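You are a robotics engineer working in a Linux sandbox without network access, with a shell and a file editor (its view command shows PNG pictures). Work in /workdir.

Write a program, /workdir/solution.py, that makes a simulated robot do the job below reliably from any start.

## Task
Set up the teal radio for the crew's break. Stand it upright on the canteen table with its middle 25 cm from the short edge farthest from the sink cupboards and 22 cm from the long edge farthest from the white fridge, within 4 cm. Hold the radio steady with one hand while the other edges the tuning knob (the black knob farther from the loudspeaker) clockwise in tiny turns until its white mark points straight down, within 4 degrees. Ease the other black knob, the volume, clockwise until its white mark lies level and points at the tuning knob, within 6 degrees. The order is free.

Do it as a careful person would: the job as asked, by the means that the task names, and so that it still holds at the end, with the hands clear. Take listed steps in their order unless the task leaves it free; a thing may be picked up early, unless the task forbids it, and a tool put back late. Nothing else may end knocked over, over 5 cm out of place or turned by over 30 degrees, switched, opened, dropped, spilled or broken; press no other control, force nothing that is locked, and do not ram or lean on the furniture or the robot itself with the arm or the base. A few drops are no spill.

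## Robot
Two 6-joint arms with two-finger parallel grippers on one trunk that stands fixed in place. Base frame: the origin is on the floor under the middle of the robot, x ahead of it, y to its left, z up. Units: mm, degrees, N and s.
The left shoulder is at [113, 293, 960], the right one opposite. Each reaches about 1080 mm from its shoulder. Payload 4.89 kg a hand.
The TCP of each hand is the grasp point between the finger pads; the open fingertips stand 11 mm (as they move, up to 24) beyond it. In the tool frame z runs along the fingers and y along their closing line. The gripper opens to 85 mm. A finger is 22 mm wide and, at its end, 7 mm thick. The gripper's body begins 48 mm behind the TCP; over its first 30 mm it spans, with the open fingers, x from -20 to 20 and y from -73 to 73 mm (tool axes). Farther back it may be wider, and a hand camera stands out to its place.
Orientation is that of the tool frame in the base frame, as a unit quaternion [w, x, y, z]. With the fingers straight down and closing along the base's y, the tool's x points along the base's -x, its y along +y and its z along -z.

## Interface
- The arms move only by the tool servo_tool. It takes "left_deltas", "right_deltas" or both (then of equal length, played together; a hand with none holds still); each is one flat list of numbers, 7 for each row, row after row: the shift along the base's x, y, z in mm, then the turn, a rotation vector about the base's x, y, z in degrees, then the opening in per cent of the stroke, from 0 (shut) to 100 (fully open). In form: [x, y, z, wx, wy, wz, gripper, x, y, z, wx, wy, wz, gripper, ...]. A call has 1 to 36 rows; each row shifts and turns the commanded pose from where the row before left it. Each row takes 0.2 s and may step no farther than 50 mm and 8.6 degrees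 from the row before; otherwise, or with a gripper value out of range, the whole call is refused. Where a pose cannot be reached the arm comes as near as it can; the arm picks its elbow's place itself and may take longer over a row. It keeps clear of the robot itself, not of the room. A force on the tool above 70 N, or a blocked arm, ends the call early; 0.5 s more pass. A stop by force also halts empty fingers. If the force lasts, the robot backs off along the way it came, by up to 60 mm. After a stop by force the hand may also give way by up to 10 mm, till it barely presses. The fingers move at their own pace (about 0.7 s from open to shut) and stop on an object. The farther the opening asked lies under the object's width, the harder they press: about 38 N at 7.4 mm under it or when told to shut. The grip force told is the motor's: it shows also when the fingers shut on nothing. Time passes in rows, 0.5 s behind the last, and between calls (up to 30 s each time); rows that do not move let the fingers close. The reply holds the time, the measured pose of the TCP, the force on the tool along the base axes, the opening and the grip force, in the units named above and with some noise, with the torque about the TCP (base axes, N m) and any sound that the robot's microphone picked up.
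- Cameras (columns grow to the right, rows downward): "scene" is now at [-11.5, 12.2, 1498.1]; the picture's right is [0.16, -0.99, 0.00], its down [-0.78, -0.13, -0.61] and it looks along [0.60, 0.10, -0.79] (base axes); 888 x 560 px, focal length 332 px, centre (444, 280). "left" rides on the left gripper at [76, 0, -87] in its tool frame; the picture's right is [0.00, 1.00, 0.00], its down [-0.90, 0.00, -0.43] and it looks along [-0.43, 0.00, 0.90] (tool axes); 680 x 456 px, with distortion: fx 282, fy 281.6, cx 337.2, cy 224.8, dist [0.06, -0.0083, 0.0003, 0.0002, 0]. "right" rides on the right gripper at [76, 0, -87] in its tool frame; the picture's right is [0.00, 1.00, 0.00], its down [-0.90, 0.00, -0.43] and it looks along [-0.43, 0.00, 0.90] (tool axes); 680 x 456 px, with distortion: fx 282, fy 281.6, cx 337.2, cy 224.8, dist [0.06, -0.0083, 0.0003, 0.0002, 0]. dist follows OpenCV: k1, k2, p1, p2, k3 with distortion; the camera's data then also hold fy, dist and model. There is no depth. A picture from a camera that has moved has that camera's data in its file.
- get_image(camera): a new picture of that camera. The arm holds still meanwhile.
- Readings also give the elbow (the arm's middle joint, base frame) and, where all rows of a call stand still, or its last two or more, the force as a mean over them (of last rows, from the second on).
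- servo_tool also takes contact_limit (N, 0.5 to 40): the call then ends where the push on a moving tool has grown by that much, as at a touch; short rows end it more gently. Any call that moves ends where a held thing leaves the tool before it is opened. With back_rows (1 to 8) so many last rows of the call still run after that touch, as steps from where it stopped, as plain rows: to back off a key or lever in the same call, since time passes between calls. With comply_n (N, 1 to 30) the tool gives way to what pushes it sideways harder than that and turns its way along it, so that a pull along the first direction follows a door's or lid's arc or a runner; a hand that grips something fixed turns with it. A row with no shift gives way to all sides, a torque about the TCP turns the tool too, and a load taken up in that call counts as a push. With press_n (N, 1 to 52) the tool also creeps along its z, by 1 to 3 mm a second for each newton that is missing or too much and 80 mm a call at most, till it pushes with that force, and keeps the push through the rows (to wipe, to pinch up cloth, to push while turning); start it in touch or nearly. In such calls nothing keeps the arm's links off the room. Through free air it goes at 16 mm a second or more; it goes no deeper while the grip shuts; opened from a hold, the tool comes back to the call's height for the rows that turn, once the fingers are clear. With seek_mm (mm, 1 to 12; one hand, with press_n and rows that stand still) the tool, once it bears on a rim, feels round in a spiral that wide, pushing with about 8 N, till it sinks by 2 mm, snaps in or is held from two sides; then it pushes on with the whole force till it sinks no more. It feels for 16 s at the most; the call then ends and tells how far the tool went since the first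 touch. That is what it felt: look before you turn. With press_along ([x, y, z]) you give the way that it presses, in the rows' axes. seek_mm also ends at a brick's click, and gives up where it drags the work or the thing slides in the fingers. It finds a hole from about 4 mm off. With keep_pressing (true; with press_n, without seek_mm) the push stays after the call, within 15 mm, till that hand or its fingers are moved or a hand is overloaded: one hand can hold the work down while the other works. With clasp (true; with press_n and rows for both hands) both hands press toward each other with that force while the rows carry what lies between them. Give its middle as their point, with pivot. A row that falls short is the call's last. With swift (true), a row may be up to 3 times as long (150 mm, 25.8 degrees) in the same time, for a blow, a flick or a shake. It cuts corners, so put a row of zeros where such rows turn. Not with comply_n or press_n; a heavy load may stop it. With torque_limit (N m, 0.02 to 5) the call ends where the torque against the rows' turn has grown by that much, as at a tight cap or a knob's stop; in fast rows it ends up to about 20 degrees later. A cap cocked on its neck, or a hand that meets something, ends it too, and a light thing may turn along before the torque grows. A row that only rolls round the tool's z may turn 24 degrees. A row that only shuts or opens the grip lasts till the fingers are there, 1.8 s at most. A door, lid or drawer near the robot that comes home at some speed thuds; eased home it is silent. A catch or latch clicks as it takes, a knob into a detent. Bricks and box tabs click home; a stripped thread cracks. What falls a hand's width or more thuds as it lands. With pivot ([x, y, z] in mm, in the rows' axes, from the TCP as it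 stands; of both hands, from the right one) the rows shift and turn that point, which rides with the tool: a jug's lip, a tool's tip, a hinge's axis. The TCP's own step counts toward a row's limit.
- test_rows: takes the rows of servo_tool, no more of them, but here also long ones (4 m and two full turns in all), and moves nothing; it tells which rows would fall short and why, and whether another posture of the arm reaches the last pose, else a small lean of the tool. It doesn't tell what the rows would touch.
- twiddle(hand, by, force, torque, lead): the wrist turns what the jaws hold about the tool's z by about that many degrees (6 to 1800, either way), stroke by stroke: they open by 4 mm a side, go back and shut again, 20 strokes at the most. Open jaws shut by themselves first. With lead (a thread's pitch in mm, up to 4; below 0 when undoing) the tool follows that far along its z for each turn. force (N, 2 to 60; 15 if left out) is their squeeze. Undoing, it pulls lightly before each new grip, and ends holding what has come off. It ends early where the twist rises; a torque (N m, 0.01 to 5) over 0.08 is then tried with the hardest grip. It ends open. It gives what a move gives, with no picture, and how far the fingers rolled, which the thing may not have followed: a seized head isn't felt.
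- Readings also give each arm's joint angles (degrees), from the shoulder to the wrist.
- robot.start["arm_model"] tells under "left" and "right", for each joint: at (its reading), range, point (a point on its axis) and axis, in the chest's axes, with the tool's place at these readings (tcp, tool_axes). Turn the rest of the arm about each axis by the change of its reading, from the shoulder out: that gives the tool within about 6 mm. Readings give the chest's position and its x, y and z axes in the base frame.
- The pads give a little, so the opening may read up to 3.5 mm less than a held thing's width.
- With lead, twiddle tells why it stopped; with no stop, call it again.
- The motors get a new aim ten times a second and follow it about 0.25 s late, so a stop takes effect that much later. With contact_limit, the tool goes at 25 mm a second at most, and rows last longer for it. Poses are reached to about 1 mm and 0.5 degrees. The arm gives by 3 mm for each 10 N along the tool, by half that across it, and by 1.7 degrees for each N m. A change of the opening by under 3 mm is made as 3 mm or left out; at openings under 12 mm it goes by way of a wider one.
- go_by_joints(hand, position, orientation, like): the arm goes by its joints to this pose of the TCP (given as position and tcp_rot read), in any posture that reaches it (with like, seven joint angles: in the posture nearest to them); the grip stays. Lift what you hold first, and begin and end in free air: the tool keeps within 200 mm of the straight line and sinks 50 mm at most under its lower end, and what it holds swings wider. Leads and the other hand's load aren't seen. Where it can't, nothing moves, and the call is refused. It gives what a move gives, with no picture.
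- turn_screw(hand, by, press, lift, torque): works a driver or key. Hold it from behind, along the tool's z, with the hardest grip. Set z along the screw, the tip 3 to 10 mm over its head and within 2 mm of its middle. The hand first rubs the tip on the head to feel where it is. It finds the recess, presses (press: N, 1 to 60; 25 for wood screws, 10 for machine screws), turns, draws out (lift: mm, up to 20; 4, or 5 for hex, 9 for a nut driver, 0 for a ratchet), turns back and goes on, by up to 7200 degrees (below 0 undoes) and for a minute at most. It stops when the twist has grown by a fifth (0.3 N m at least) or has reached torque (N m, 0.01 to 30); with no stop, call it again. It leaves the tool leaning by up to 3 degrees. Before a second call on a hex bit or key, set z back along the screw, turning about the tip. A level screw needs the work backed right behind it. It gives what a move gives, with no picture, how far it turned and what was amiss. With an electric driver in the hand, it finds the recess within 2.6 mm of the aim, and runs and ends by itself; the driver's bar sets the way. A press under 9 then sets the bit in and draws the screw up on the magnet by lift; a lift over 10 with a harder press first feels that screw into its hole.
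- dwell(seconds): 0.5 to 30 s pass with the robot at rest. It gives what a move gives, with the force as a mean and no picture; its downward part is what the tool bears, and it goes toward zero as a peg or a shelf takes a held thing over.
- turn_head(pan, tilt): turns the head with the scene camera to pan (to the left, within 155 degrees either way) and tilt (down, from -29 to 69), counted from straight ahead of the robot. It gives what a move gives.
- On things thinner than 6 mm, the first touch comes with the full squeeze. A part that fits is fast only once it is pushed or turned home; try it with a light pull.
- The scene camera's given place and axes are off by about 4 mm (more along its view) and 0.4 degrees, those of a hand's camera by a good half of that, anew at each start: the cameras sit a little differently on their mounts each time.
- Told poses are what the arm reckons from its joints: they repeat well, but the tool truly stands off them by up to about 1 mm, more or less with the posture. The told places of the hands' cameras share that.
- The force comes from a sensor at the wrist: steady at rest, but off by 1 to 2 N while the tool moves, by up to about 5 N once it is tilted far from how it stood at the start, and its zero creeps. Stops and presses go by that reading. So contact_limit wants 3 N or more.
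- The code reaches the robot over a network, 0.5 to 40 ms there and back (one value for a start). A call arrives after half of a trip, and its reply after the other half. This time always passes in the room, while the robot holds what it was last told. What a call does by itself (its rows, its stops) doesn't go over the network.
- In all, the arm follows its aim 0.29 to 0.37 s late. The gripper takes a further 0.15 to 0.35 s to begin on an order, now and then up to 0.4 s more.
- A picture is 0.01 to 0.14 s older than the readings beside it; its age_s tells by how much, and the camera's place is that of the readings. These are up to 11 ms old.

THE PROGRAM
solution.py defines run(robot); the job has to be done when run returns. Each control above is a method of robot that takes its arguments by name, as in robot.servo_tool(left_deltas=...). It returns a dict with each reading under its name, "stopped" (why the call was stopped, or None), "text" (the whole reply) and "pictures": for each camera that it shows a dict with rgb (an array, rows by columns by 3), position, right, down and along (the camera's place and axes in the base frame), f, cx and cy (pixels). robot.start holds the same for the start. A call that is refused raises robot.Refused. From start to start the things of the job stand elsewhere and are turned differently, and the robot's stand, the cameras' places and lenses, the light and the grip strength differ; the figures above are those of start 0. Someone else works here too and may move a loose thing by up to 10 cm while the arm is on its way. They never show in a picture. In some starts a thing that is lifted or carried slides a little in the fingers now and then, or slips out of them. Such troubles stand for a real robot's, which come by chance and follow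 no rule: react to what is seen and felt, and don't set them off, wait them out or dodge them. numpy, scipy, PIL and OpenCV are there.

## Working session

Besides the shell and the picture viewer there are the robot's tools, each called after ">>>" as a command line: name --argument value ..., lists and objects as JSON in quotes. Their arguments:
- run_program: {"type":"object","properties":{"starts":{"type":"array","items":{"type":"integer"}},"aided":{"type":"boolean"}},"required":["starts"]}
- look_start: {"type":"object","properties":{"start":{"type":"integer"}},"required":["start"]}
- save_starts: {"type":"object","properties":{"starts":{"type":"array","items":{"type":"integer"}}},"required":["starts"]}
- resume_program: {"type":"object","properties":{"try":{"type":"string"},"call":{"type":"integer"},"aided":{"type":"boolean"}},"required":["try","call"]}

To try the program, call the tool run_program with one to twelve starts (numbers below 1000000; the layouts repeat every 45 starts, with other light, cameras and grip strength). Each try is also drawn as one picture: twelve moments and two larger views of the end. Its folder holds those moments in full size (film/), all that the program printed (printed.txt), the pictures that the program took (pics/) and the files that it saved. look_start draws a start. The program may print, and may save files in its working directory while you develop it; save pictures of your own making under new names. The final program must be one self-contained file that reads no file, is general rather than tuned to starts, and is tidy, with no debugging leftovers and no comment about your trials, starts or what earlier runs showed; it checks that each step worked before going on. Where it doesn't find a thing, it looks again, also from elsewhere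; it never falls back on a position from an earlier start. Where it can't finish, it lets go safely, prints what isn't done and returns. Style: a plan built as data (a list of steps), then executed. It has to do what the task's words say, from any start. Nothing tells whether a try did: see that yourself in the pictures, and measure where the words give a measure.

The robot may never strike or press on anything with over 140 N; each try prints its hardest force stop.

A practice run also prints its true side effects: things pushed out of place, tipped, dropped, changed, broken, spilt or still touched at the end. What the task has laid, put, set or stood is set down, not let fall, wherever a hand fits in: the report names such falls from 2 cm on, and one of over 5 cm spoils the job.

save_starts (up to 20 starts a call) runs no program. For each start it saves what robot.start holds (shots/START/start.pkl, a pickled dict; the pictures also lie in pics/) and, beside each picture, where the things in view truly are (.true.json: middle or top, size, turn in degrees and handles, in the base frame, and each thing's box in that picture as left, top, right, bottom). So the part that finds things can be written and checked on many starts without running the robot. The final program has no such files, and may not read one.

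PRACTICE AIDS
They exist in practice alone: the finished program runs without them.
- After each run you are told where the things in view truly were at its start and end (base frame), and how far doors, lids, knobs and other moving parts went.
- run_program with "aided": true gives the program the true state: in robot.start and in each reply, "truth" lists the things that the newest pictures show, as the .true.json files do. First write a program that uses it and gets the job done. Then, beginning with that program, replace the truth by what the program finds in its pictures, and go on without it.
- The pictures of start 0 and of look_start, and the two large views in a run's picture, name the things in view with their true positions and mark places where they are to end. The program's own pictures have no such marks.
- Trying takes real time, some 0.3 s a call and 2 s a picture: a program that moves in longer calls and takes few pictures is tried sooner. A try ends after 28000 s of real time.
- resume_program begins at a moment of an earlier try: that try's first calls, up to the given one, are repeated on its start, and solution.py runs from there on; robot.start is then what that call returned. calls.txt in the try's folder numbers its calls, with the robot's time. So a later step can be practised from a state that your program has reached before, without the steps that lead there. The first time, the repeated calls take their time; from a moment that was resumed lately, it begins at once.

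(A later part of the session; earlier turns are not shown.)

```bash
cd /workdir/dev && cat p2_radio.py p4_knobs.py p5_plan.py
```

```text
# ---------------------------------------------------------------- the radio

@dataclass(frozen=True)
class Radio:
    """The radio's pose and size. Its own x runs to the right along its front, y to its back, z up from its feet."""
    x: float
    y: float
    z: float
    yaw: float
    scale: float = 1.0

    # The model's proportions; scale is measured.
    MIDDLE = np.array([0.0, 0.0, 83.0])
    HALF = np.array([130.0, 43.0, 73.0])
    ROUNDING = 20.0
    HANDLE = np.array([0.0, 0.0, 186.0])
    KNOBS = np.array([76.0, -61.0, 56.0])         # midway between the knobs' faces
    SPEAKER = grid(np.linspace(-100, 0, 8), [-44.0], np.linspace(45, 120, 6)).reshape(-1, 3)
    AERIAL = grid(np.linspace(-70, 70, 16), np.linspace(28, 32, 3), [160.0]).reshape(-1, 3)
    RIM = np.vstack([grid(np.linspace(-125, 125, 14), [-43.0, 43.0], [15.0]).reshape(-1, 3),
                     grid([-130.0, 130.0], [-22.0, 0.0, 22.0], [15.0]).reshape(-1, 3),
                     grid(np.linspace(42, 110, 4), [-62.0], [42.0]).reshape(-1, 3)])      # its lowest outer points

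    @property
    def foot(self):
        return np.array([self.x, self.y, self.z])

    @property
    def axes(self):
        return turn(UP, self.yaw)

    @property
    def front(self):
        return heading(self.yaw - 90.0)

    def point(self, local):
        return self.foot + self.scale * local @ self.axes.T

    def distance(self, points):
        """From points to the box about body, knobs and handle."""
        local = (points - self.point(np.array([0.0, -9.0, 96.0]))) @ self.axes
        return box_distance(local, self.scale * np.array([130.0, 52.0, 96.0]))

    def outline(self, view):
        """Points of the model on its outline in a picture, and the outline's outward normals there."""
        corners = self.MIDDLE + (self.HALF - self.ROUNDING) * np.array(list(itertools.product((-1, 1), repeat=3)))
        sight = corners - (view.position - self.foot) @ self.axes / self.scale
        sine = self.ROUNDING / np.linalg.norm(sight, axis=1)[:, None, None]
        across = unit(np.cross(sight, [0.3, 0.9, 0.1]))
        circle = heading(np.arange(0.0, 360.0, 15.0))[:, :2] @ np.stack([across, np.cross(unit(sight), across)], 1)
        rims = (corners[:, None] + self.ROUNDING * (circle * np.sqrt(1 - sine ** 2) - sine * unit(sight)[:, None]))
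        rims = rims.reshape(-1, 3)
        pixels = view.project(self.point(rims))
        hull = cv2.convexHull(pixels.astype(np.float32), returnPoints=False)[:, 0]
        hull = np.append(hull, hull[0])
        sides = np.diff(pixels[hull], axis=0)
        along = np.concatenate([[0], np.cumsum(np.linalg.norm(sides, axis=1))])
        stops = np.linspace(0, along[-1], 120, endpoint=False)
        points = np.stack([np.interp(stops, along, rims[hull, i]) for i in range(3)], -1)
        return points, unit(sides[np.searchsorted(along, stops, "right") - 1] @ [[0, -1], [1, 0]])

    def covers(self, view, margin=0.0):
        """The pixels that the radio covers, with a margin in mm."""
        corners = np.array(list(itertools.product((-1, 1), repeat=3)))
        boxes = [([0, 0, 78], self.HALF + [0, 0, 5]), ([0, 0, 170], [90, 8, 22]), (self.KNOBS, [38, 3, 15])]
        points = np.vstack([np.add(middle, corners * np.add(half, margin)) for middle, half in boxes])
        mask = np.zeros(view.shape, np.uint8)
        cv2.fillConvexPoly(mask, cv2.convexHull(np.round(view.project(self.point(points))).astype(np.int32)), 1)
        return mask > 0


def teal_patches(view):
    """The picture's larger teal patches, largest first, each as the corners of its hull."""
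    count, labels, stats, _ = cv2.connectedComponentsWithStats(((view.teal > 0.55) & view.open).astype(np.uint8))
    order = [i for i in np.argsort(-stats[:, cv2.CC_STAT_AREA]) if i and stats[i, cv2.CC_STAT_AREA] > 150]
    return [cv2.convexHull(cv2.findNonZero((labels == i).astype(np.uint8))) for i in order[:4]]


def guess_radio(views, height, scale):
    """The pose on a top of this height at which the model best fills the teal patches, or None."""
    fills, seeds = [], []
    for view in views:
        fill = np.zeros(view.shape, np.float32)
        for hull in teal_patches(view):
            cv2.fillConvexPoly(fill, hull, 0.7)
            seed = view.on_plane(hull[:, 0].mean(0), (height + 90) * UP, UP)
            ahead = (seed - view.position) @ view.axes[2] > 0
            if ahead and np.hypot(*seed[:2]) < 1700 and all(np.linalg.norm(seed - other) > 70 for other in seeds):
                seeds.append(seed)
        fills.append(np.where(view.open, np.maximum(fill, view.teal * (fill > 0)), 0.4) - 0.4)
    inside = Radio.MIDDLE + (Radio.HALF - 7) * grid(np.linspace(-1, 1, 7), [-1.0, 1.0], [-1.0, 0.0, 1.0]).reshape(-1, 3)

    def best(poses):
        points = scale * inside @ turn(UP, poses[:, 2]).transpose(0, 2, 1)
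        points += np.column_stack([poses[:, :2], np.full(len(poses), height)])[:, None]
        scores = sum(view.sample(fill, points).mean(1) for view, fill in zip(views, fills))
        return poses[scores.argmax()], scores.max()

    if not seeds:
        return None
    wide, near = np.arange(-100.0, 101.0, 20.0), np.arange(-20.0, 21.0, 5.0)
    pose, _ = best(np.vstack([grid(x + wide, y + wide, np.arange(0.0, 180.0, 12.0)).reshape(-1, 3) for x, y, _ in seeds]))
    pose, score = best(pose + grid(near, near, np.arange(-12.0, 13.0, 3.0)).reshape(-1, 3))
    return Radio(pose[0], pose[1], height, pose[2], scale) if score > 0.2 else None


def teal_edges(radio, view, shift, reach):
    """Where the teal ends near the model's outline: model points, normals, pixels, and how many were looked for."""
    points, normals = radio.outline(view)
    pixels = view.project(radio.point(points)) + shift
    steps = np.arange(-reach - 2.0, reach + 2.01, 0.5)
    lines = pixels[:, None] + steps[:, None] * normals[:, None]
    clear = view.at(view.open, lines).min(1) > 0.99
    profiles = view.at(view.teal, lines)
    falls = np.maximum(profiles[:, :-8] - profiles[:, 8:], 0)
    steps = steps[4:-4]
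    peaks = (falls * (1 - 0.4 * np.abs(steps) / reach)).argmax(1)
    strongest = falls[np.arange(len(falls)), peaks]
    weights = np.maximum(falls - 0.6 * strongest[:, None], 0) * (np.abs(steps - steps[peaks, None]) <= 2.5)
    offsets = (weights * steps).sum(1) / (weights.sum(1) + 1e-9) + 0.4      # the colour fades just inside the rim
    good = clear & (strongest > 0.25)
    return points[good], normals[good], (pixels + offsets[:, None] * normals)[good], clear.sum()


def fit_radio(guess, views, height_slack, scale_slack):
    """Lays the model's outline on the teal edges. Returns it with the share of the outline that fits.

    Each picture may shift a little, as its camera doesn't sit exactly where it is told.
    """
    prior = np.concatenate([[guess.x, guess.y, guess.z, guess.yaw, guess.scale], np.zeros(2 * len(views))])
    slack = np.concatenate([[1e3, 1e3, height_slack, 1e3, scale_slack], np.repeat([view.slack for view in views], 2)])
    values = prior
    for reach in (12, 8, 5, 3, 3):
        shifts = values[5:].reshape(-1, 2)
        edges = [teal_edges(Radio(*values[:5]), view, shift, reach) for view, shift in zip(views, shifts)]
        if sum(len(edge[0]) for edge in edges) < 30:
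            return guess, 0.0

        def misfits(trial):
            radio = Radio(*trial[:5])
            return np.concatenate([np.sum((view.project(radio.point(points)) + shift - pixels) * normals, 1)
                                   for view, shift, (points, normals, pixels, _)
                                   in zip(views, trial[5:].reshape(-1, 2), edges)])

        def cost(trial):
            return np.concatenate([reach / 4 * tamed(4 * misfits(trial) / reach), 3 * (trial - prior) / slack])

        values = optimize.least_squares(cost, values, x_scale=np.minimum(slack, 1)).x
    return Radio(*values[:5]), np.sum(np.abs(misfits(values)) < 2) / sum(edge[3] for edge in edges)


def front_evidence(radio, views):
    """Above 0 where loudspeaker and aerial show on the sides that this pose gives them, else below."""
    evidence = 0.0
    for sign, pose in ((1, radio), (-1, replace(radio, yaw=radio.yaw + 180.0))):
        for view in views:
            for part, normal, usual in ((Radio.SPEAKER, pose.front, 0.5), (Radio.AERIAL, UP, 0.0)):
                points = pose.point(part)
                facing = unit(view.position - points.mean(0)) @ normal
                weight = np.clip((facing - (0.1 if usual else 0.6)) / 0.3, 0, 1)
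                evidence += sign * weight * np.mean((1 - view.sample(view.teal, points) - usual) * view.shows(points))
    return evidence


def find_radio(views, height, scale=1.0, height_slack=30.0, scale_slack=0.05):
    """The upright radio that all these pictures show, with its front the right way round, or None."""
    guess = guess_radio(views, height, scale)
    if guess is None:
        return None
    radio, share = fit_radio(guess, views, height_slack, scale_slack)
    if share < 0.55 or abs(radio.scale - 1) > 0.15:
        return None
    return replace(radio, yaw=wrap(radio.yaw + (180.0 if front_evidence(radio, views) < 0 else 0.0)))


# ---------------------------------------------------------------- the knobs

KNOB_RADIUS, FACE_RADIUS, KNOB_LENGTH = 13.5, 12.5, 16.0       # at the radio's scale 1


def spot_knobs(view, radio):
    """The middles of the faces of the two round black things on the radio's front, the one
    farther from the loudspeaker first; or None."""
    face = grid(np.arange(-126.0, 127.0), [-Radio.HALF[1] - KNOB_LENGTH / 2], np.arange(22.0, 146.0))[:, 0]
    colour = view.sample(view.colour(), radio.point(face))
    dark = (colour < 0.45 * np.percentile(colour, 85)) & view.shows(radio.point(face))
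    dark = cv2.morphologyEx(dark.astype(np.uint8), cv2.MORPH_OPEN, cv2.getStructuringElement(cv2.MORPH_ELLIPSE, (15, 15)))
    labels, count = ndimage.label(dark)
    patches = sorted((face[labels == i + 1] for i in range(count)), key=len)
    spots = [patch.mean(0) for patch in patches
             if np.all(np.abs(np.ptp(patch, axis=0)[::2] / (2 * KNOB_RADIUS) - [1.05, 1.15]) < [0.3, 0.4])]
    if len(spots) != 2 or len(patches[-1]) < 4000:
        return None
    spots.sort(key=lambda spot: -np.linalg.norm(spot - patches[-1].mean(0)))
    return [radio.point(spot - [0, KNOB_LENGTH / 2, 0]) for spot in spots]


def fit_knob(guess, views, radio):
    """Lays a knob's outline on its edge against the teal, seen from several places. Returns its face's middle."""
    spokes = heading(np.arange(0.0, 360.0, 10.0))[:, :2] @ [UP, radio.axes[:, 0]]

    def score(middles):
        total = 0.0
        for view in views:
            facing = spokes @ (view.position - guess) > KNOB_RADIUS      # there the knob's root makes the outline
            rim = np.where(facing[:, None], KNOB_RADIUS * spokes - KNOB_LENGTH * radio.front, FACE_RADIUS * spokes)
            points = radio.scale * rim[:, None] + spokes[:, None] * [[-1.0], [1.0]]
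            rises = np.diff(view.sample(view.colour(), middles[:, None, None] + points))
            total += np.tanh(rises / 25).mean((1, 2))
        return total

    return search(score, guess, [9.0] * 3, [1.6] * 3)


def read_mark(view, knob, radio):
    """Where a knob's white mark points, clockwise from straight up; or None."""
    plane = grid(*[np.arange(-15.0, 15.01, 0.125)] * 2)
    white = view.sample(view.rgb.min(-1), knob + 2 * radio.front + radio.scale * plane @ [UP, radio.axes[:, 0]])
    radius = np.linalg.norm(plane, axis=-1)
    face = radius < KNOB_RADIUS - 3
    black, bright = np.percentile(white[face], [50, 98.5])
    if bright - black < 15:
        return None
    weights = np.clip((white - black) / (bright - black) * 2.5 - 0.75, 0, 1) * (radius < 15)
    labels = ndimage.label(weights > 0)[0]
    mark = labels == np.bincount(labels[face], weights[face]).argmax()
    middle = np.average(plane[mark], 0, weights[mark])
    spreads, axes = np.linalg.eigh(np.cov(plane[mark].T, aweights=weights[mark]))
    along = axes[:, 1] * np.sign(axes[:, 1] @ middle)
    if spreads[1] < 3 * spreads[0] or along @ unit(middle) < np.cos(np.radians(20)):
        return None
    return bearing(along) % 360.0


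# ---------------------------------------------------------------- planning

HANDLE_GRIP = Radio.HANDLE + 3.0 * UP       # the TCP on the handle, in the radio's frame
HANDLE_OPENING = 44.0
HOVER = 170.0                               # how far from the handle a hand stops to look
KNOB_STANDOFF = 75.0                        # the same for the knobs
OVER_THINGS = 330.0                         # from how far above that the knob hand comes down
STROKE_ROLL = 9.0                           # how far the knob hand may roll either way over the table
WORST_COST = 8.0                            # a plan that costs more comes too near something

# Ways to take the handle, as orientations in the radio's frame: either way round, and leaning
# along or about the bar to reach farther. Leaning costs.
_WAYS = np.array(list(itertools.product((0.0, 180.0), (0.0, -18.0, 18.0, 36.0), (0.0, -12.0, 12.0))))
GRASPS = (turn([1, 0, 0], _WAYS[:, 2]) @ turn(UP, _WAYS[:, 0]) @ tool_frame(np.array([1.0, 0, 0]), -UP)
          @ turn([0, 1, 0], _WAYS[:, 1]))
GRASP_COSTS = np.abs(_WAYS[:, 1]) / 90 + np.abs(_WAYS[:, 2]) / 40


@dataclass
class Carry:
    """A way to move the radio: the hand, its grasp, and the radio's stations as rows of (x, y, yaw)."""
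    cost: float
    hand: Hand
    grasp: np.ndarray
    stations: np.ndarray


@dataclass
class Bench:
    """Where the radio stands while one hand holds it and the other turns its knobs."""
    cost: float
    radio: Radio
    holder: Hand
    turner: Hand


def crowding(gap, wanted=40.0):
    """A cost that is 0 for the wanted gap or more and 1 for none."""
    return np.maximum(1 - gap / wanted, 0) ** 2


def gap_between(first, second):
    """The least gap between each pose of one arm's balls and any pose of the other's."""
    (centres, radii), (others, other_radii) = first, second
    distances = distance.cdist(centres.reshape(-1, 3), others.reshape(-1, 3))
    gaps = (distances.reshape(len(distances), -1, len(other_radii)) - other_radii).min((1, 2))
    return (gaps.reshape(centres.shape[:-1]) - radii).min(-1)


def track_through(stations, count=8):
    legs = [np.linspace(stations[..., i, :], stations[..., i + 1, :], count, endpoint=False, axis=-2)
            for i in range(stations.shape[-2] - 1)]
    return np.concatenate(legs + [stations[..., -1:, :]], -2)


def handle_poses(radio, track, grasp):
    """The tool's poses that hold the radio along a track of (x, y, yaw)."""
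    positions = np.concatenate([track[..., :2], np.full_like(track[..., 2:], radio.point(HANDLE_GRIP)[2])], -1)
    return positions, turn(UP, track[..., 2]) @ grasp


def best_grasp(hand, radio, track, things, other=None):
    """The cheapest grasp with which a hand can come, take the radio along a track and leave: cost and grasp."""
    positions, rotations = handle_poses(radio, np.vstack([track[[0, 0]], track, track[[-1, -1]]]), GRASPS[:, None])
    back = np.concatenate([[HOVER, HOVER / 2], np.zeros(len(track)), [HOVER / 2, HOVER]])
    joints = hand.build.solve(positions + 10 * UP - back[:, None] * rotations[..., 2], rotations)
    able = np.flatnonzero(np.isfinite(joints).all((1, 2)))
    if not len(able):
        return np.inf, None
    joints = joints[able]
    centres, radii = hand.build.bulk(joints, HANDLE_OPENING)
    roll = np.abs(np.unwrap(joints[..., 5], period=360.0)).max(1)
    costs = GRASP_COSTS[able] + 3 * crowding((things.distance(centres) - radii).min((1, 2)))
    costs += roll / 2000 + 10 * (roll > hand.build.limits[5, 1] - 10) + crowding(joints[..., 2].min(1), 40.0)
    if other is not None:
        costs += 3 * crowding(gap_between((centres[:, 2], radii), other))
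    return costs.min(), GRASPS[able[costs.argmin()]]


def plan_carry(hands, radio, target, things):
    """The cheapest way to slide the radio, just off the table, past the other things to a pose; or None."""
    table = things.table
    spots = table.point(grid(*(np.arange(90 - half, half - 89, 40.0) for half in table.half), [0.0])).reshape(-1, 3)
    spots = spots[np.linalg.norm(spots - (radio.foot + target.foot) / 2, axis=1) < 330]
    first, last = [radio.x, radio.y, radio.yaw], [target.x, target.y, radio.yaw + wrap(target.yaw - radio.yaw)]
    routes = np.array([[first, [x, y, first[2]], third, last] for x, y, _ in [target.foot, radio.foot, *spots]
                       for third in ([x, y, last[2]], [*last[:2], first[2]])])
    tracks = track_through(routes)
    rims = radio.scale * Radio.RIM @ np.swapaxes(turn(UP, tracks[..., 2]), -1, -2)
    rims += np.concatenate([tracks[..., :2], np.full_like(tracks[..., 2:], radio.z + 10)], -1)[..., None, :]
    gaps = things.distance(rims).min(-1)
    steps = np.linalg.norm(np.diff(rims, axis=1), axis=-1).mean(-1)
    costs = np.sum(steps * (0.1 + crowding(gaps, 60.0) + 0.2 * (table.inside(rims).min(-1) < 0))[:, 1:], 1) / 150
    costs += 4 * np.maximum(crowding(gaps.min(1), 25.0) - crowding(gaps[:, 0], 25.0), 0)
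    best = Carry(WORST_COST, None, None, None)
    for hand in hands:
        able = np.isfinite(hand.build.solve(*handle_poses(radio, tracks[:, ::4], GRASPS[:, None, None]))).all((2, 3)).any(0)
        for i in np.flatnonzero(able)[np.argsort(costs[able])][:60]:
            if costs[i] < best.cost - 0.05:
                cost, grasp = best_grasp(hand, radio, tracks[i], things)
                best = min(best, Carry(costs[i] + cost, hand, grasp, routes[i]), key=lambda carry: carry.cost)
    return best if best.hand else None


def knob_hand_poses(radio):
    """Poses that span the knob hand's work: above, before and at the knobs, rolled either way."""
    level = tool_frame(UP, -radio.front)
    offsets = [[0, -KNOB_STANDOFF, OVER_THINGS], [0, -KNOB_STANDOFF, OVER_THINGS / 2],
               [-30, -KNOB_STANDOFF, 0], [30, -KNOB_STANDOFF, 0], [-30, -10, 0], [30, -10, 0]]
    return radio.point(Radio.KNOBS + offsets), level @ turn(UP, STROKE_ROLL * np.array([0, 0, 0, 0, -1, 1]))


def rate_bench(holder, turner, radio, things):
    """What it costs to work on the radio in this pose, and the holder's grasp."""
    joints = turner.build.solve(*knob_hand_poses(radio), flip=-1.0)
    if not np.isfinite(joints).all():
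        return np.inf, None
    centres, radii = turner.build.bulk(joints)
    cost, grasp = best_grasp(holder, radio, np.array([[radio.x, radio.y, radio.yaw]]), things, (centres, radii))
    cost += 3 * crowding((things.distance(centres) - radii).min()) + ((joints[-1, 4] + 90) / 70) ** 2
    cost += crowding(joints[:, 2].min(), 40.0) + crowding(150 - joints[:, 2].max(), 15.0)
    return cost + 3 * crowding(things.distance(radio.point(Radio.RIM)).min(), 30.0), grasp


def plan_bench(hands, radio, goal, things):
    """The best place to work on the knobs: the goal if both hands can work there, else another spot; or None."""
    table = things.table
    spots = table.point(grid(*(np.arange(140 - half, half - 139, 40.0) for half in table.half), [0.0])).reshape(-1, 3)
    for places, worst in (([goal], WORST_COST / 2), (spots, WORST_COST)):
        benches = []
        for place, (holder, turner) in itertools.product(places, itertools.permutations(hands)):
            if np.linalg.norm((place - holder.build.base)[:2]) < 1000:
                for skew in np.arange(-45.0, 46.0, 15.0 if len(places) > 1 else 5.0):
                    pose = replace(radio, x=place[0], y=place[1], yaw=bearing(turner.build.base - place) + 90 + skew)
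                    benches.append(Bench(rate_bench(holder, turner, pose, things)[0], pose, holder, turner))
        best = Bench(np.inf, None, None, None)
        for bench in sorted(benches, key=lambda bench: bench.cost)[:30]:
            carry = bench.cost < min(worst, best.cost - 0.5) and plan_carry(hands, radio, bench.radio, things)
            if carry and bench.cost + carry.cost < best.cost:
                best = replace(bench, cost=bench.cost + carry.cost)
        if best.radio:
            return best
    return None
```

```bash
cd /workdir/dev && cat p3_table.py devfoot.py devlib.py mk.sh
```

```text
# ---------------------------------------------------------------- the table and the room

@dataclass(frozen=True)
class Table:
    """The table top. Its own x runs along its length and y across, from the middle of the top."""
    x: float
    y: float
    yaw: float
    length: float
    width: float
    z: float

    @property
    def half(self):
        return np.array([self.length, self.width]) / 2

    def point(self, local):
        return np.array([self.x, self.y, self.z]) + local @ turn(UP, self.yaw).T

    def local(self, points):
        return (points - [self.x, self.y, self.z]) @ turn(UP, self.yaw)

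    def inside(self, points):
        """How far points lie within the top's rim, seen from above."""
        return -box_distance(self.local(points)[..., :2], self.half)

    def covers(self, view, margin=0.0):
        """The pixels that look at the top, with a margin in mm."""
        drop = np.minimum(view.rays[..., 2:], -1e-3)
        return self.inside(view.position + view.rays * (self.z - view.position[2]) / drop) > -margin


def guess_table(sights, length=1100.0, width=650.0, cell=8.0):
    """The rectangle of about a canteen table's size, round the radio, that is calmest within and best edged."""
    reach = np.arange(-length - 60, length + 60, cell)
    plane = grid(reach, reach, [0.0])[:, :, 0].astype(np.float32)
    layers = [np.dstack([view.shade.mean(-1), np.clip((1.8 - cv2.blur(view.rough, (5, 5))) / 0.6, 0, 1),
                         view.open & ~radio.covers(view, 5.0)]) for view, radio in sights]
    radio = sights[-1][1]
    best_score, best = 0.0, None
    for yaw in np.arange(0.0, 90.0, 2.0):
        edges, calm = np.zeros((2,) + plane.shape[:2], np.float32), 0.0
        for (view, _), layer in zip(sights, layers):
            shade, still, shown = cv2.split(view.sample(layer, radio.foot + plane @ turn(UP, yaw).T))
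            shown = cv2.erode((shown > 0.99).astype(np.uint8), np.ones((5, 5), np.uint8))
            calm += shown * (still - 0.3)
            for axis, (along, across) in enumerate((((9, 1), (3, 1)), ((1, 9), (1, 3)))):
                slope = np.abs(cv2.Sobel(cv2.blur(shade, along), cv2.CV_32F, axis, 1 - axis, ksize=1))
                edges[axis] += shown * (cv2.dilate(np.minimum(slope / 0.14, 1) ** 2, np.ones(across, np.uint8)) - 0.3)
        for extra, size in ((0.0, (length, width)), (90.0, (width, length))):
            rows, columns = (int(side / cell / 2) for side in size)
            ends = cv2.dilate(cv2.boxFilter(edges[0], -1, (2 * columns, 1), normalize=False), np.ones((3, 1), np.uint8))
            sides = cv2.dilate(cv2.boxFilter(edges[1], -1, (1, 2 * rows), normalize=False), np.ones((1, 3), np.uint8))
            score = np.roll(ends, rows, 0) + np.roll(ends, -rows, 0) + np.roll(sides, columns, 1) + np.roll(sides, -columns, 1)
            score += 8 * (rows + columns) * cv2.blur(calm, (2 * columns, 2 * rows))
            score[(np.abs(plane[..., :2]) > np.array(size) / 2).any(-1)] = 0
            if score.max() > best_score:
                best_score = score.max()
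                middle = radio.foot + turn(UP, yaw) @ plane[np.unravel_index(score.argmax(), score.shape)]
                best = Table(middle[0], middle[1], yaw + extra, length, width, radio.z)
    return best


def rim_points(table, view, radio, reach):
    """Where the top's even shade first ends, going outward: rows of (axis, sign, column, row)."""
    layer = np.dstack([view.shade, view.open & ~radio.covers(view, 5.0)])
    steps = np.arange(-reach, reach + 0.1, 1.0)
    found = []
    for axis, sign in itertools.product((0, 1), (-1, 1)):
        for stop in np.arange(-table.half[1 - axis] + 50, table.half[1 - axis] - 40, 60.0):
            patch = grid(sign * (table.half[axis] + steps), stop + np.arange(-28.0, 29.0, 4.0), [0.0])[:, :, 0]
            points = table.point(patch[..., [axis, 1 - axis, 2]])
            seen = view.sample(layer, points)
            if seen[..., 3].min() < 0.99:
                continue
            slope = np.linalg.norm(ndimage.gaussian_filter1d(seen[..., :3].mean(1), 1.5, axis=0, order=1), axis=1)
            peaks = np.flatnonzero((slope[1:-1] >= slope[:-2]) & (slope[1:-1] > slope[2:])
                                   & (slope[1:-1] > max(0.008, 0.35 * slope.max())))
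            if len(peaks):
                found.append([axis, sign, *view.project(points[peaks[0] + 1].mean(0))])
    return np.array(found).reshape(-1, 4)


def fit_table(guess, sights):
    """Lays the rectangle on the top's rim. Returns it with the number of rim points on its -x, +x, -y and +y side."""
    table, views = guess, [view for view, _ in sights]
    values = first = np.array([guess.x, guess.y, guess.yaw, guess.length, guess.width])
    for reach in (40.0, 25.0, 20.0):
        rims = [rim_points(table, view, radio, reach) for view, radio in sights]
        axes, signs = np.vstack(rims)[:, :2].astype(int).T
        points = [view.on_plane(rim[:, 2:], guess.z * UP, UP) for view, rim in zip(views, rims)]
        blur = np.concatenate([np.sum((part - view.position) ** 2, 1) / (view.position[2] - guess.z)
                               * view.slack / view.focal[0] for view, part in zip(views, points)]) + 2.0
        points = np.vstack(points)

        def misfits(values):
            trial = Table(*values, guess.z)
            return (signs * trial.local(points)[np.arange(len(points)), axes] - trial.half[axes]) / blur

        def cost(values):
            return np.append(tamed(2 * misfits(values)), (values - first) / 30.0)

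        values = optimize.least_squares(cost, values).x
        table = Table(*values, guess.z)
    return table, np.bincount((2 * axes + (signs > 0))[np.abs(misfits(values)) < 1.5], minlength=4)


def white_fronts(views, table):
    """How surely white furniture stands off the table's -x, +x, -y and +y side, from 0 to 1.

    White is what a camera shows colourless, unmottled and about as bright as the table top or brighter.
    """
    top = table.point(grid(np.linspace(-0.9, 0.9, 20), np.linspace(-0.9, 0.9, 12), [0.0]) * [*table.half, 0])
    tops = {view.camera: [] for view in views}
    for view in views:
        tops[view.camera].extend(view.sample(view.grey, top)[view.shows(top)])
    reach = np.arange(-2400.0, 2401.0, 50.0)
    places = grid(reach, reach, np.arange(250.0, 800.0, 70.0) - table.z)
    points = table.point(places)
    white, shown = np.zeros((2,) + places.shape[:2])
    for view in views:
        rgb = np.clip(view.rgb * 200 / np.median(tops[view.camera] or [160.0]), 0, 255)
        rgb = cv2.medianBlur(rgb.astype(np.uint8), 7)
        grey = cv2.cvtColor(rgb, cv2.COLOR_RGB2GRAY)
        even = cv2.medianBlur(cv2.absdiff(grey, cv2.medianBlur(grey, 21)), 21) <= 1
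        pale = np.clip((grey - 160.0) / 24, 0, 1) * (np.ptp(rgb, axis=-1) < 0.15 * grey) * even
        sees = view.shows(points) & (view.sample(table.covers(view, 20.0), points) < 0.5)
        white += np.sum(sees * view.sample(pale, points), -1)
        shown += sees.sum(-1)
    share = ndimage.uniform_filter(white, 5) / np.maximum(ndimage.uniform_filter(shown, 5), 0.7 * places.shape[2])
    plan = places[:, :, 0, :2]
    beyond = np.abs(plan) - table.half
    return np.array([share[(sign * plan[..., axis] > 0) & (beyond[..., axis] > 500)
                           & (beyond[..., 1 - axis] < beyond[..., axis] / 2)].max()
                     for axis, sign in itertools.product((0, 1), (-1, 1))])


def bare_top(view, table, radio):
    """The pixels that show the bare table top, shaded or not."""
    top = table.covers(view, -6.0) & view.open & ~radio.covers(view, 3.0)
    calm = top & (view.rough < 1.5)
    if calm.sum() < 300:
        return np.zeros(view.shape, bool)
    fine, coarse = (cv2.GaussianBlur(view.shade, (0, 0), sigma) for sigma in (1.0, 2.0))
    shade = coarse.mean(-1)
    tint = coarse - shade[..., None]
    detail = np.abs(fine.mean(-1) - shade)
    level = np.percentile(shade[calm], 75)
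    thing = (np.abs(tint - np.median(tint[calm], 0)).max(-1) > 0.07) | (shade > level + 0.12) | (shade < level - 0.9)
    thing |= detail > max(0.012, 8 * np.median(detail[calm]))
    bare = top & ~(cv2.morphologyEx(thing.astype(np.uint8), cv2.MORPH_CLOSE, np.ones((7, 7), np.uint8)) > 0)
    labels = ndimage.label(bare)[0]
    sizes = np.bincount(labels[bare], minlength=labels.max() + 1)
    return bare & (sizes[labels] > 0.08 * sizes.max())


class Things:
    """The room that the other things on the table take up."""

    CELL, TALLEST = 10.0, 320.0

    def __init__(self, table, sights):
        """sights: views, each with the radio as it stood then. What a camera sees bare top through is free."""
        self.table = table
        reach = table.half + 120
        cells = grid(*(np.arange(-side, side, self.CELL) for side in reach), np.arange(0.0, self.TALLEST + 100, self.CELL))
        self.corner = cells[0, 0, 0]
        taken = cells[..., 2] < self._heights(table.point(cells), sights)[..., None]
        self.field = (ndimage.distance_transform_edt(~taken) - ndimage.distance_transform_edt(taken)) * self.CELL
        if not taken.any():
            self.field[:] = 1e3

    def _heights(self, points, sights):
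        free = np.zeros(points.shape[:-1], bool)
        ground = points[:, :, 0]
        bare_votes, thing_votes = np.zeros((2,) + ground.shape[:-1])
        for view, radio in sights:
            bare = view.sample(bare_top(view, self.table, radio), points) > 0.5
            shown = view.sample(view.open & ~radio.covers(view, 8.0), ground) > 0.99
            free |= bare
            bare_votes += bare[..., 0] + 10.0 * (radio.distance(ground) < 5)
            thing_votes += shown & ~bare[..., 0]
        feet = ndimage.binary_opening((thing_votes > 3 * bare_votes + 1) & (self.table.inside(ground) > 12), np.ones((2, 2)))
        above = ndimage.binary_opening(free, np.ones((1, 1, 6)))
        return feet * np.where(above.any(-1), above.argmax(-1) * self.CELL, self.TALLEST).clip(20, self.TALLEST)

    def distance(self, points):
        cells = np.moveaxis((self.table.local(points) - self.corner) / self.CELL, -1, 0)
        return ndimage.map_coordinates(self.field, cells, order=1, mode="nearest")


# ---- dev footer
import pickle, time
_run = run
class _Spy:
    def __init__(s, r):
        s._r = r; s.start = r.start; s.Refused = r.Refused; s.log = []; s.th = {t['name']: t for t in r.start.get('truth', [])}; s.n = 0; s.step = ''; s.rd = dict(r.start)
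    def __getattr__(s, name):
        def call(**kw):
            s.n += 1
            rep = getattr(s._r, name)(**kw); s.rd.update(rep)
            for t in rep.get('truth') or []: s.th[t['name']] = t
            if rep.get('stopped') and 'as much as was asked' not in rep['stopped']: _say('  call', s.n, rep['stopped'])
            if name == 'get_image':
                p = dict(rep['pictures'][kw['camera']]); p['rgb'] = cv2.imencode('.png', p['rgb'])[1]
                s.log.append((s.step, kw['camera'], p, {k: v for k, v in s.rd.items() if k not in ('pictures', 'text', 'truth', 'arm_model')}, dict(s.th), s.n))
            else: _out.write(f'   {s.n} {name} {[k for k in kw]} ' + ' '.join(f"{h[0]} {rep.get(h+'_position')} F{rep.get(h+'_wrist_force')} w{rep.get(h+'_grip_width')} g{rep.get(h+'_gripper_force')}" for h in ('left', 'right')) + f" t{rep.get('clock')} {[v for k, v in rep.items() if 'sound' in k or 'hear' in k]}\n")
            return rep
        return call
def _say(*a, loud=True):
    _out.write(' '.join(map(str, a)) + '\n')
    if loud: print(*a)
def run(robot):
    global _out, read_mark, plan_carry
    _out = open('dev.txt', 'w'); np.set_printoptions(precision=1, suppress=True)
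    spy = _Spy(robot); t0 = time.time(); state = []
    def rerr(job):
        t = spy.th.get('radio'); r = job.radio
        if not (t and r): return str(r and (r.foot, round(r.yaw, 1), round(r.scale, 3)))
        return f"radio err {r.foot - [*t['centre'][:2], t['foot_top_z'][0]]} yaw {wrap(r.yaw - t['yaw']):.1f} sc {r.scale / t['size'][0] * 260:.3f}"
    def wrapped(step):
        def act(job, *a):
            spy.step = step.text
            try: step.action(job, *a)
            finally:
                state.append((step.text, [None if x is None else tuple(vars(x).values()) for x in (job.radio, job.table)], job.goal, dict(job.knobs), [tuple(vars(r).values()) for v, r in job.sights], [v.position for v, r in job.sights]))
                extra = ''; T = spy.th.get('canteen table top'); n = step.action.__name__
                if n == 'find_place' and T and job.goal is not None: extra = f"goal err {(job.goal - T['top']) @ turn(UP, T['yaw']) + [T['size'][0] / 2 + 8 - 250, T['size'][1] / 2 + 8 - 220, 0]}"
                if n == 'find_knobs' and 'radio tuning knob' in spy.th: extra = ' '.join(str((k - spy.th[f'radio {m} knob']['pivot']) @ job.radio.axes + [0, 16, 0]) for m, k in job.knobs.items()) + f' cam {job.bench.turner.camera_error}'
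                if n == 'bring_to_bench' and job.bench: extra = f'cost {job.bench.cost:.2f} holder {job.bench.holder.name}'
                _say(f'[{spy.n} {time.time() - t0:.0f}s] {n}', rerr(job), extra, loud=False)
        return replace(step, action=act)
    PLAN[:] = [wrapped(s) for s in PLAN]
    ld = Job.look_down
    def look(job, hand):
        v = ld(job, hand); _say('  look', rerr(job), loud=False); return v
    Job.look_down = look
    stt = Job.still_to_turn
    def still(job, setting, view):
        r = stt(job, setting, view); _say(f'  {setting.knob} rest {r:.1f}', [spy.th.get(f'radio {m} knob', {}).get('now') for m in ('tuning', 'volume')], loud=False); return r
    Job.still_to_turn = still
    cr = Job.carry
    def carry(job, way):
        _say(f'  carry {way.cost:.2f} {way.hand.name}', _WAYS[np.abs(GRASPS - way.grasp).sum((1, 2)).argmin()], *way.stations.round(), rerr(job), loud=False); cr(job, way)
    Job.carry = carry
    try: _run(spy)
    finally:
        _out.close(); pickle.dump(({k: v for k, v in robot.start.items() if k != 'pictures'}, spy.log, state), open('log.pkl', 'wb'))
import pickle, glob, re, types, time, json
import numpy as np, cv2
def lib(*parts):
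    src=''.join(open(f'/workdir/dev/{p}').read() for p in parts)
    import sys
    m=types.ModuleType('sol'); sys.modules['sol']=m; exec(compile(src,'sol','exec'),m.__dict__); return m
class FakeRobot:
    def __init__(s,st): s.start=st
def load(S,path,names=None):
    st,shots,th=pickle.load(open(path,'rb')); views={}
    for n,(p,rd) in shots.items():
        if names and n not in names: continue
        p=dict(p); p['rgb']=cv2.imdecode(p['rgb'],1)
        hs=[S.Hand(FakeRobot(st),rd,h).bulk() for h in ('left','right')]
        cam='scene' if 'dist' not in p else min(('left','right'),key=lambda h:np.linalg.norm(np.subtract(rd[h+'_position'],p['position'])))
        views[n]=S.View(cam,p,(np.vstack([h[0] for h in hs]),np.concatenate([h[1] for h in hs])))
    return st,views,th
def show(v,mask=True):
    im=np.clip(v.rgb,0,255).astype(np.uint8).copy()
    if mask:
        cs,_=cv2.findContours((~v.open).astype(np.uint8),cv2.RETR_LIST,cv2.CHAIN_APPROX_NONE); cv2.drawContours(im,cs,-1,(255,0,0),1)
    return im
def sheet(ims,out,cols=3,scale=1):
    ims=[np.dstack([i]*3) if i.ndim==2 else i for i in ims]
    w=max(i.shape[1] for i in ims); h=max(i.shape[0] for i in ims); rows=(len(ims)+cols-1)//cols
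    S=np.zeros((h*rows,w*cols,3),np.uint8)
    for k,i in enumerate(ims): S[k//cols*h:k//cols*h+i.shape[0],k%cols*w:k%cols*w+i.shape[1]]=np.clip(i,0,255)
    if scale!=1: S=cv2.resize(S,None,fx=scale,fy=scale,interpolation=cv2.INTER_AREA if scale<1 else cv2.INTER_CUBIC)
    cv2.imwrite(out,S[...,::-1])
def surveys():
    return sorted(((int(re.search(r'start(\d+)',p)[1]),p) for p in glob.glob('/workdir/runs/*/survey.pkl')))
def load_shot(S,i):
    st=pickle.load(open(f'/workdir/shots/{i}/start.pkl','rb')); th={}
    for c in ('scene','left','right'):
        for t in json.load(open(f'/workdir/shots/{i}/pics/000_{c}.true.json'))['things']: th.setdefault(t['name'],t)
    hs=[S.Hand(FakeRobot(st),st,h).bulk() for h in ('left','right')]
    balls=(np.vstack([h[0] for h in hs]),np.concatenate([h[1] for h in hs]))
    return st,{c:S.View(c,p,balls) for c,p in st['pictures'].items()},th
def load_old(S,path):
    st=pickle.load(open('/workdir/shots/0/start.pkl','rb')); p,tr,rd=pickle.load(open(path,'rb'))
    hs=[S.Hand(FakeRobot(st),rd,h).bulk() for h in ('left','right')]
    return S.View('hand',p,(np.vstack([h[0] for h in hs]),np.concatenate([h[1] for h in hs]))),{t['name']:t for t in tr},rd
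def true_radio(S,t): return S.Radio(t['centre'][0],t['centre'][1],t['foot_top_z'][0],t['yaw'])
def overlay(S,v,r,size=420,edges=True):
    pts,nr=r.outline(v); px=v.project(r.point(pts)); lo=np.clip(px.min(0)-15,0,None); hi=np.minimum(px.max(0)+15,v.shape[::-1]); k=size/(hi-lo).max()
    M=np.array([[k,0,-k*lo[0]],[0,k,-k*lo[1]]]); im=cv2.warpAffine(show(v,False),M,(size,size),flags=cv2.INTER_CUBIC)
    def dots(P,c):
        for q in P: cv2.circle(im,tuple(np.round((q-lo)*k).astype(int).tolist()),1,c,-1)
    dots(px,(255,0,0))
    if edges: dots(S.teal_edges(r,v,0,4)[2],(255,255,0))
    dots(v.project(r.point(np.vstack([r.AERIAL[1::3],r.HANDLE,r.KNOBS]))),(0,0,255)); dots(v.project(r.point(r.SPEAKER)),(255,0,255))
    return im
def draw_table(S,v,im,t,col):
    P=np.concatenate([np.linspace(a,b,40) for a,b in (([-1,-1,0],[1,-1,0]),([1,-1,0],[1,1,0]),([1,1,0],[-1,1,0]),([-1,1,0],[-1,-1,0]))])*np.r_[t.half,0]
    for q in v.project(t.point(P)): cv2.circle(im,tuple(np.round(q).astype(int).tolist()),1,col,-1)
    return im
#!/bin/sh
cd /workdir/dev; cat p1_base.py p2_radio.py p3_table.py p4_knobs.py p5_plan.py p6_job.py > ../solution.py
[ "$1" = final ] || cat devfoot.py >> ../solution.py
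python3 -c "import ast;ast.parse(open('/workdir/solution.py').read())" && (python3 -m pyflakes /workdir/solution.py 2>/dev/null; wc -l /workdir/solution.py)
```

```bash
cd /workdir/runs && for s in 134 120; do echo == $s; ls 011_start$s; tail -n 15 011_start$s/printed.txt; tail -n 5 011_start$s/calls.txt | cut -c1-250; done; free -m
```

```text
== 134
calls.txt
dev.txt
film
film.png
pics
printed.txt
solution.py
52 108.8 s servo_tool
53 111.5 s servo_tool
54 112.8 s servo_tool
55 116.3 s servo_tool
56 116.3 s get_image
== 120
calls.txt
dev.txt
film
film.png
pics
printed.txt
solution.py
Couldn't stand the radio where both hands reach it: the right hand didn't get where it was sent (stopped in row 14 (right hand): the force on the tool changed by as much as was asked; the commanded pose now lies on the row's line, as far along as the tool got)
Couldn't stand the radio where both hands reach it: the radio isn't under the hand
Couldn't stand the radio where both hands reach it: the radio isn't under the hand
74 167.6 s servo_tool
75 172.1 s servo_tool
76 174.3 s servo_tool
77 175.8 s turn_head
78 176.1 s get_image
               total        used        free      shared  buff/cache   available
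Mem:            3984         321        3333          13         551        3663
Swap:              0           0           0
```

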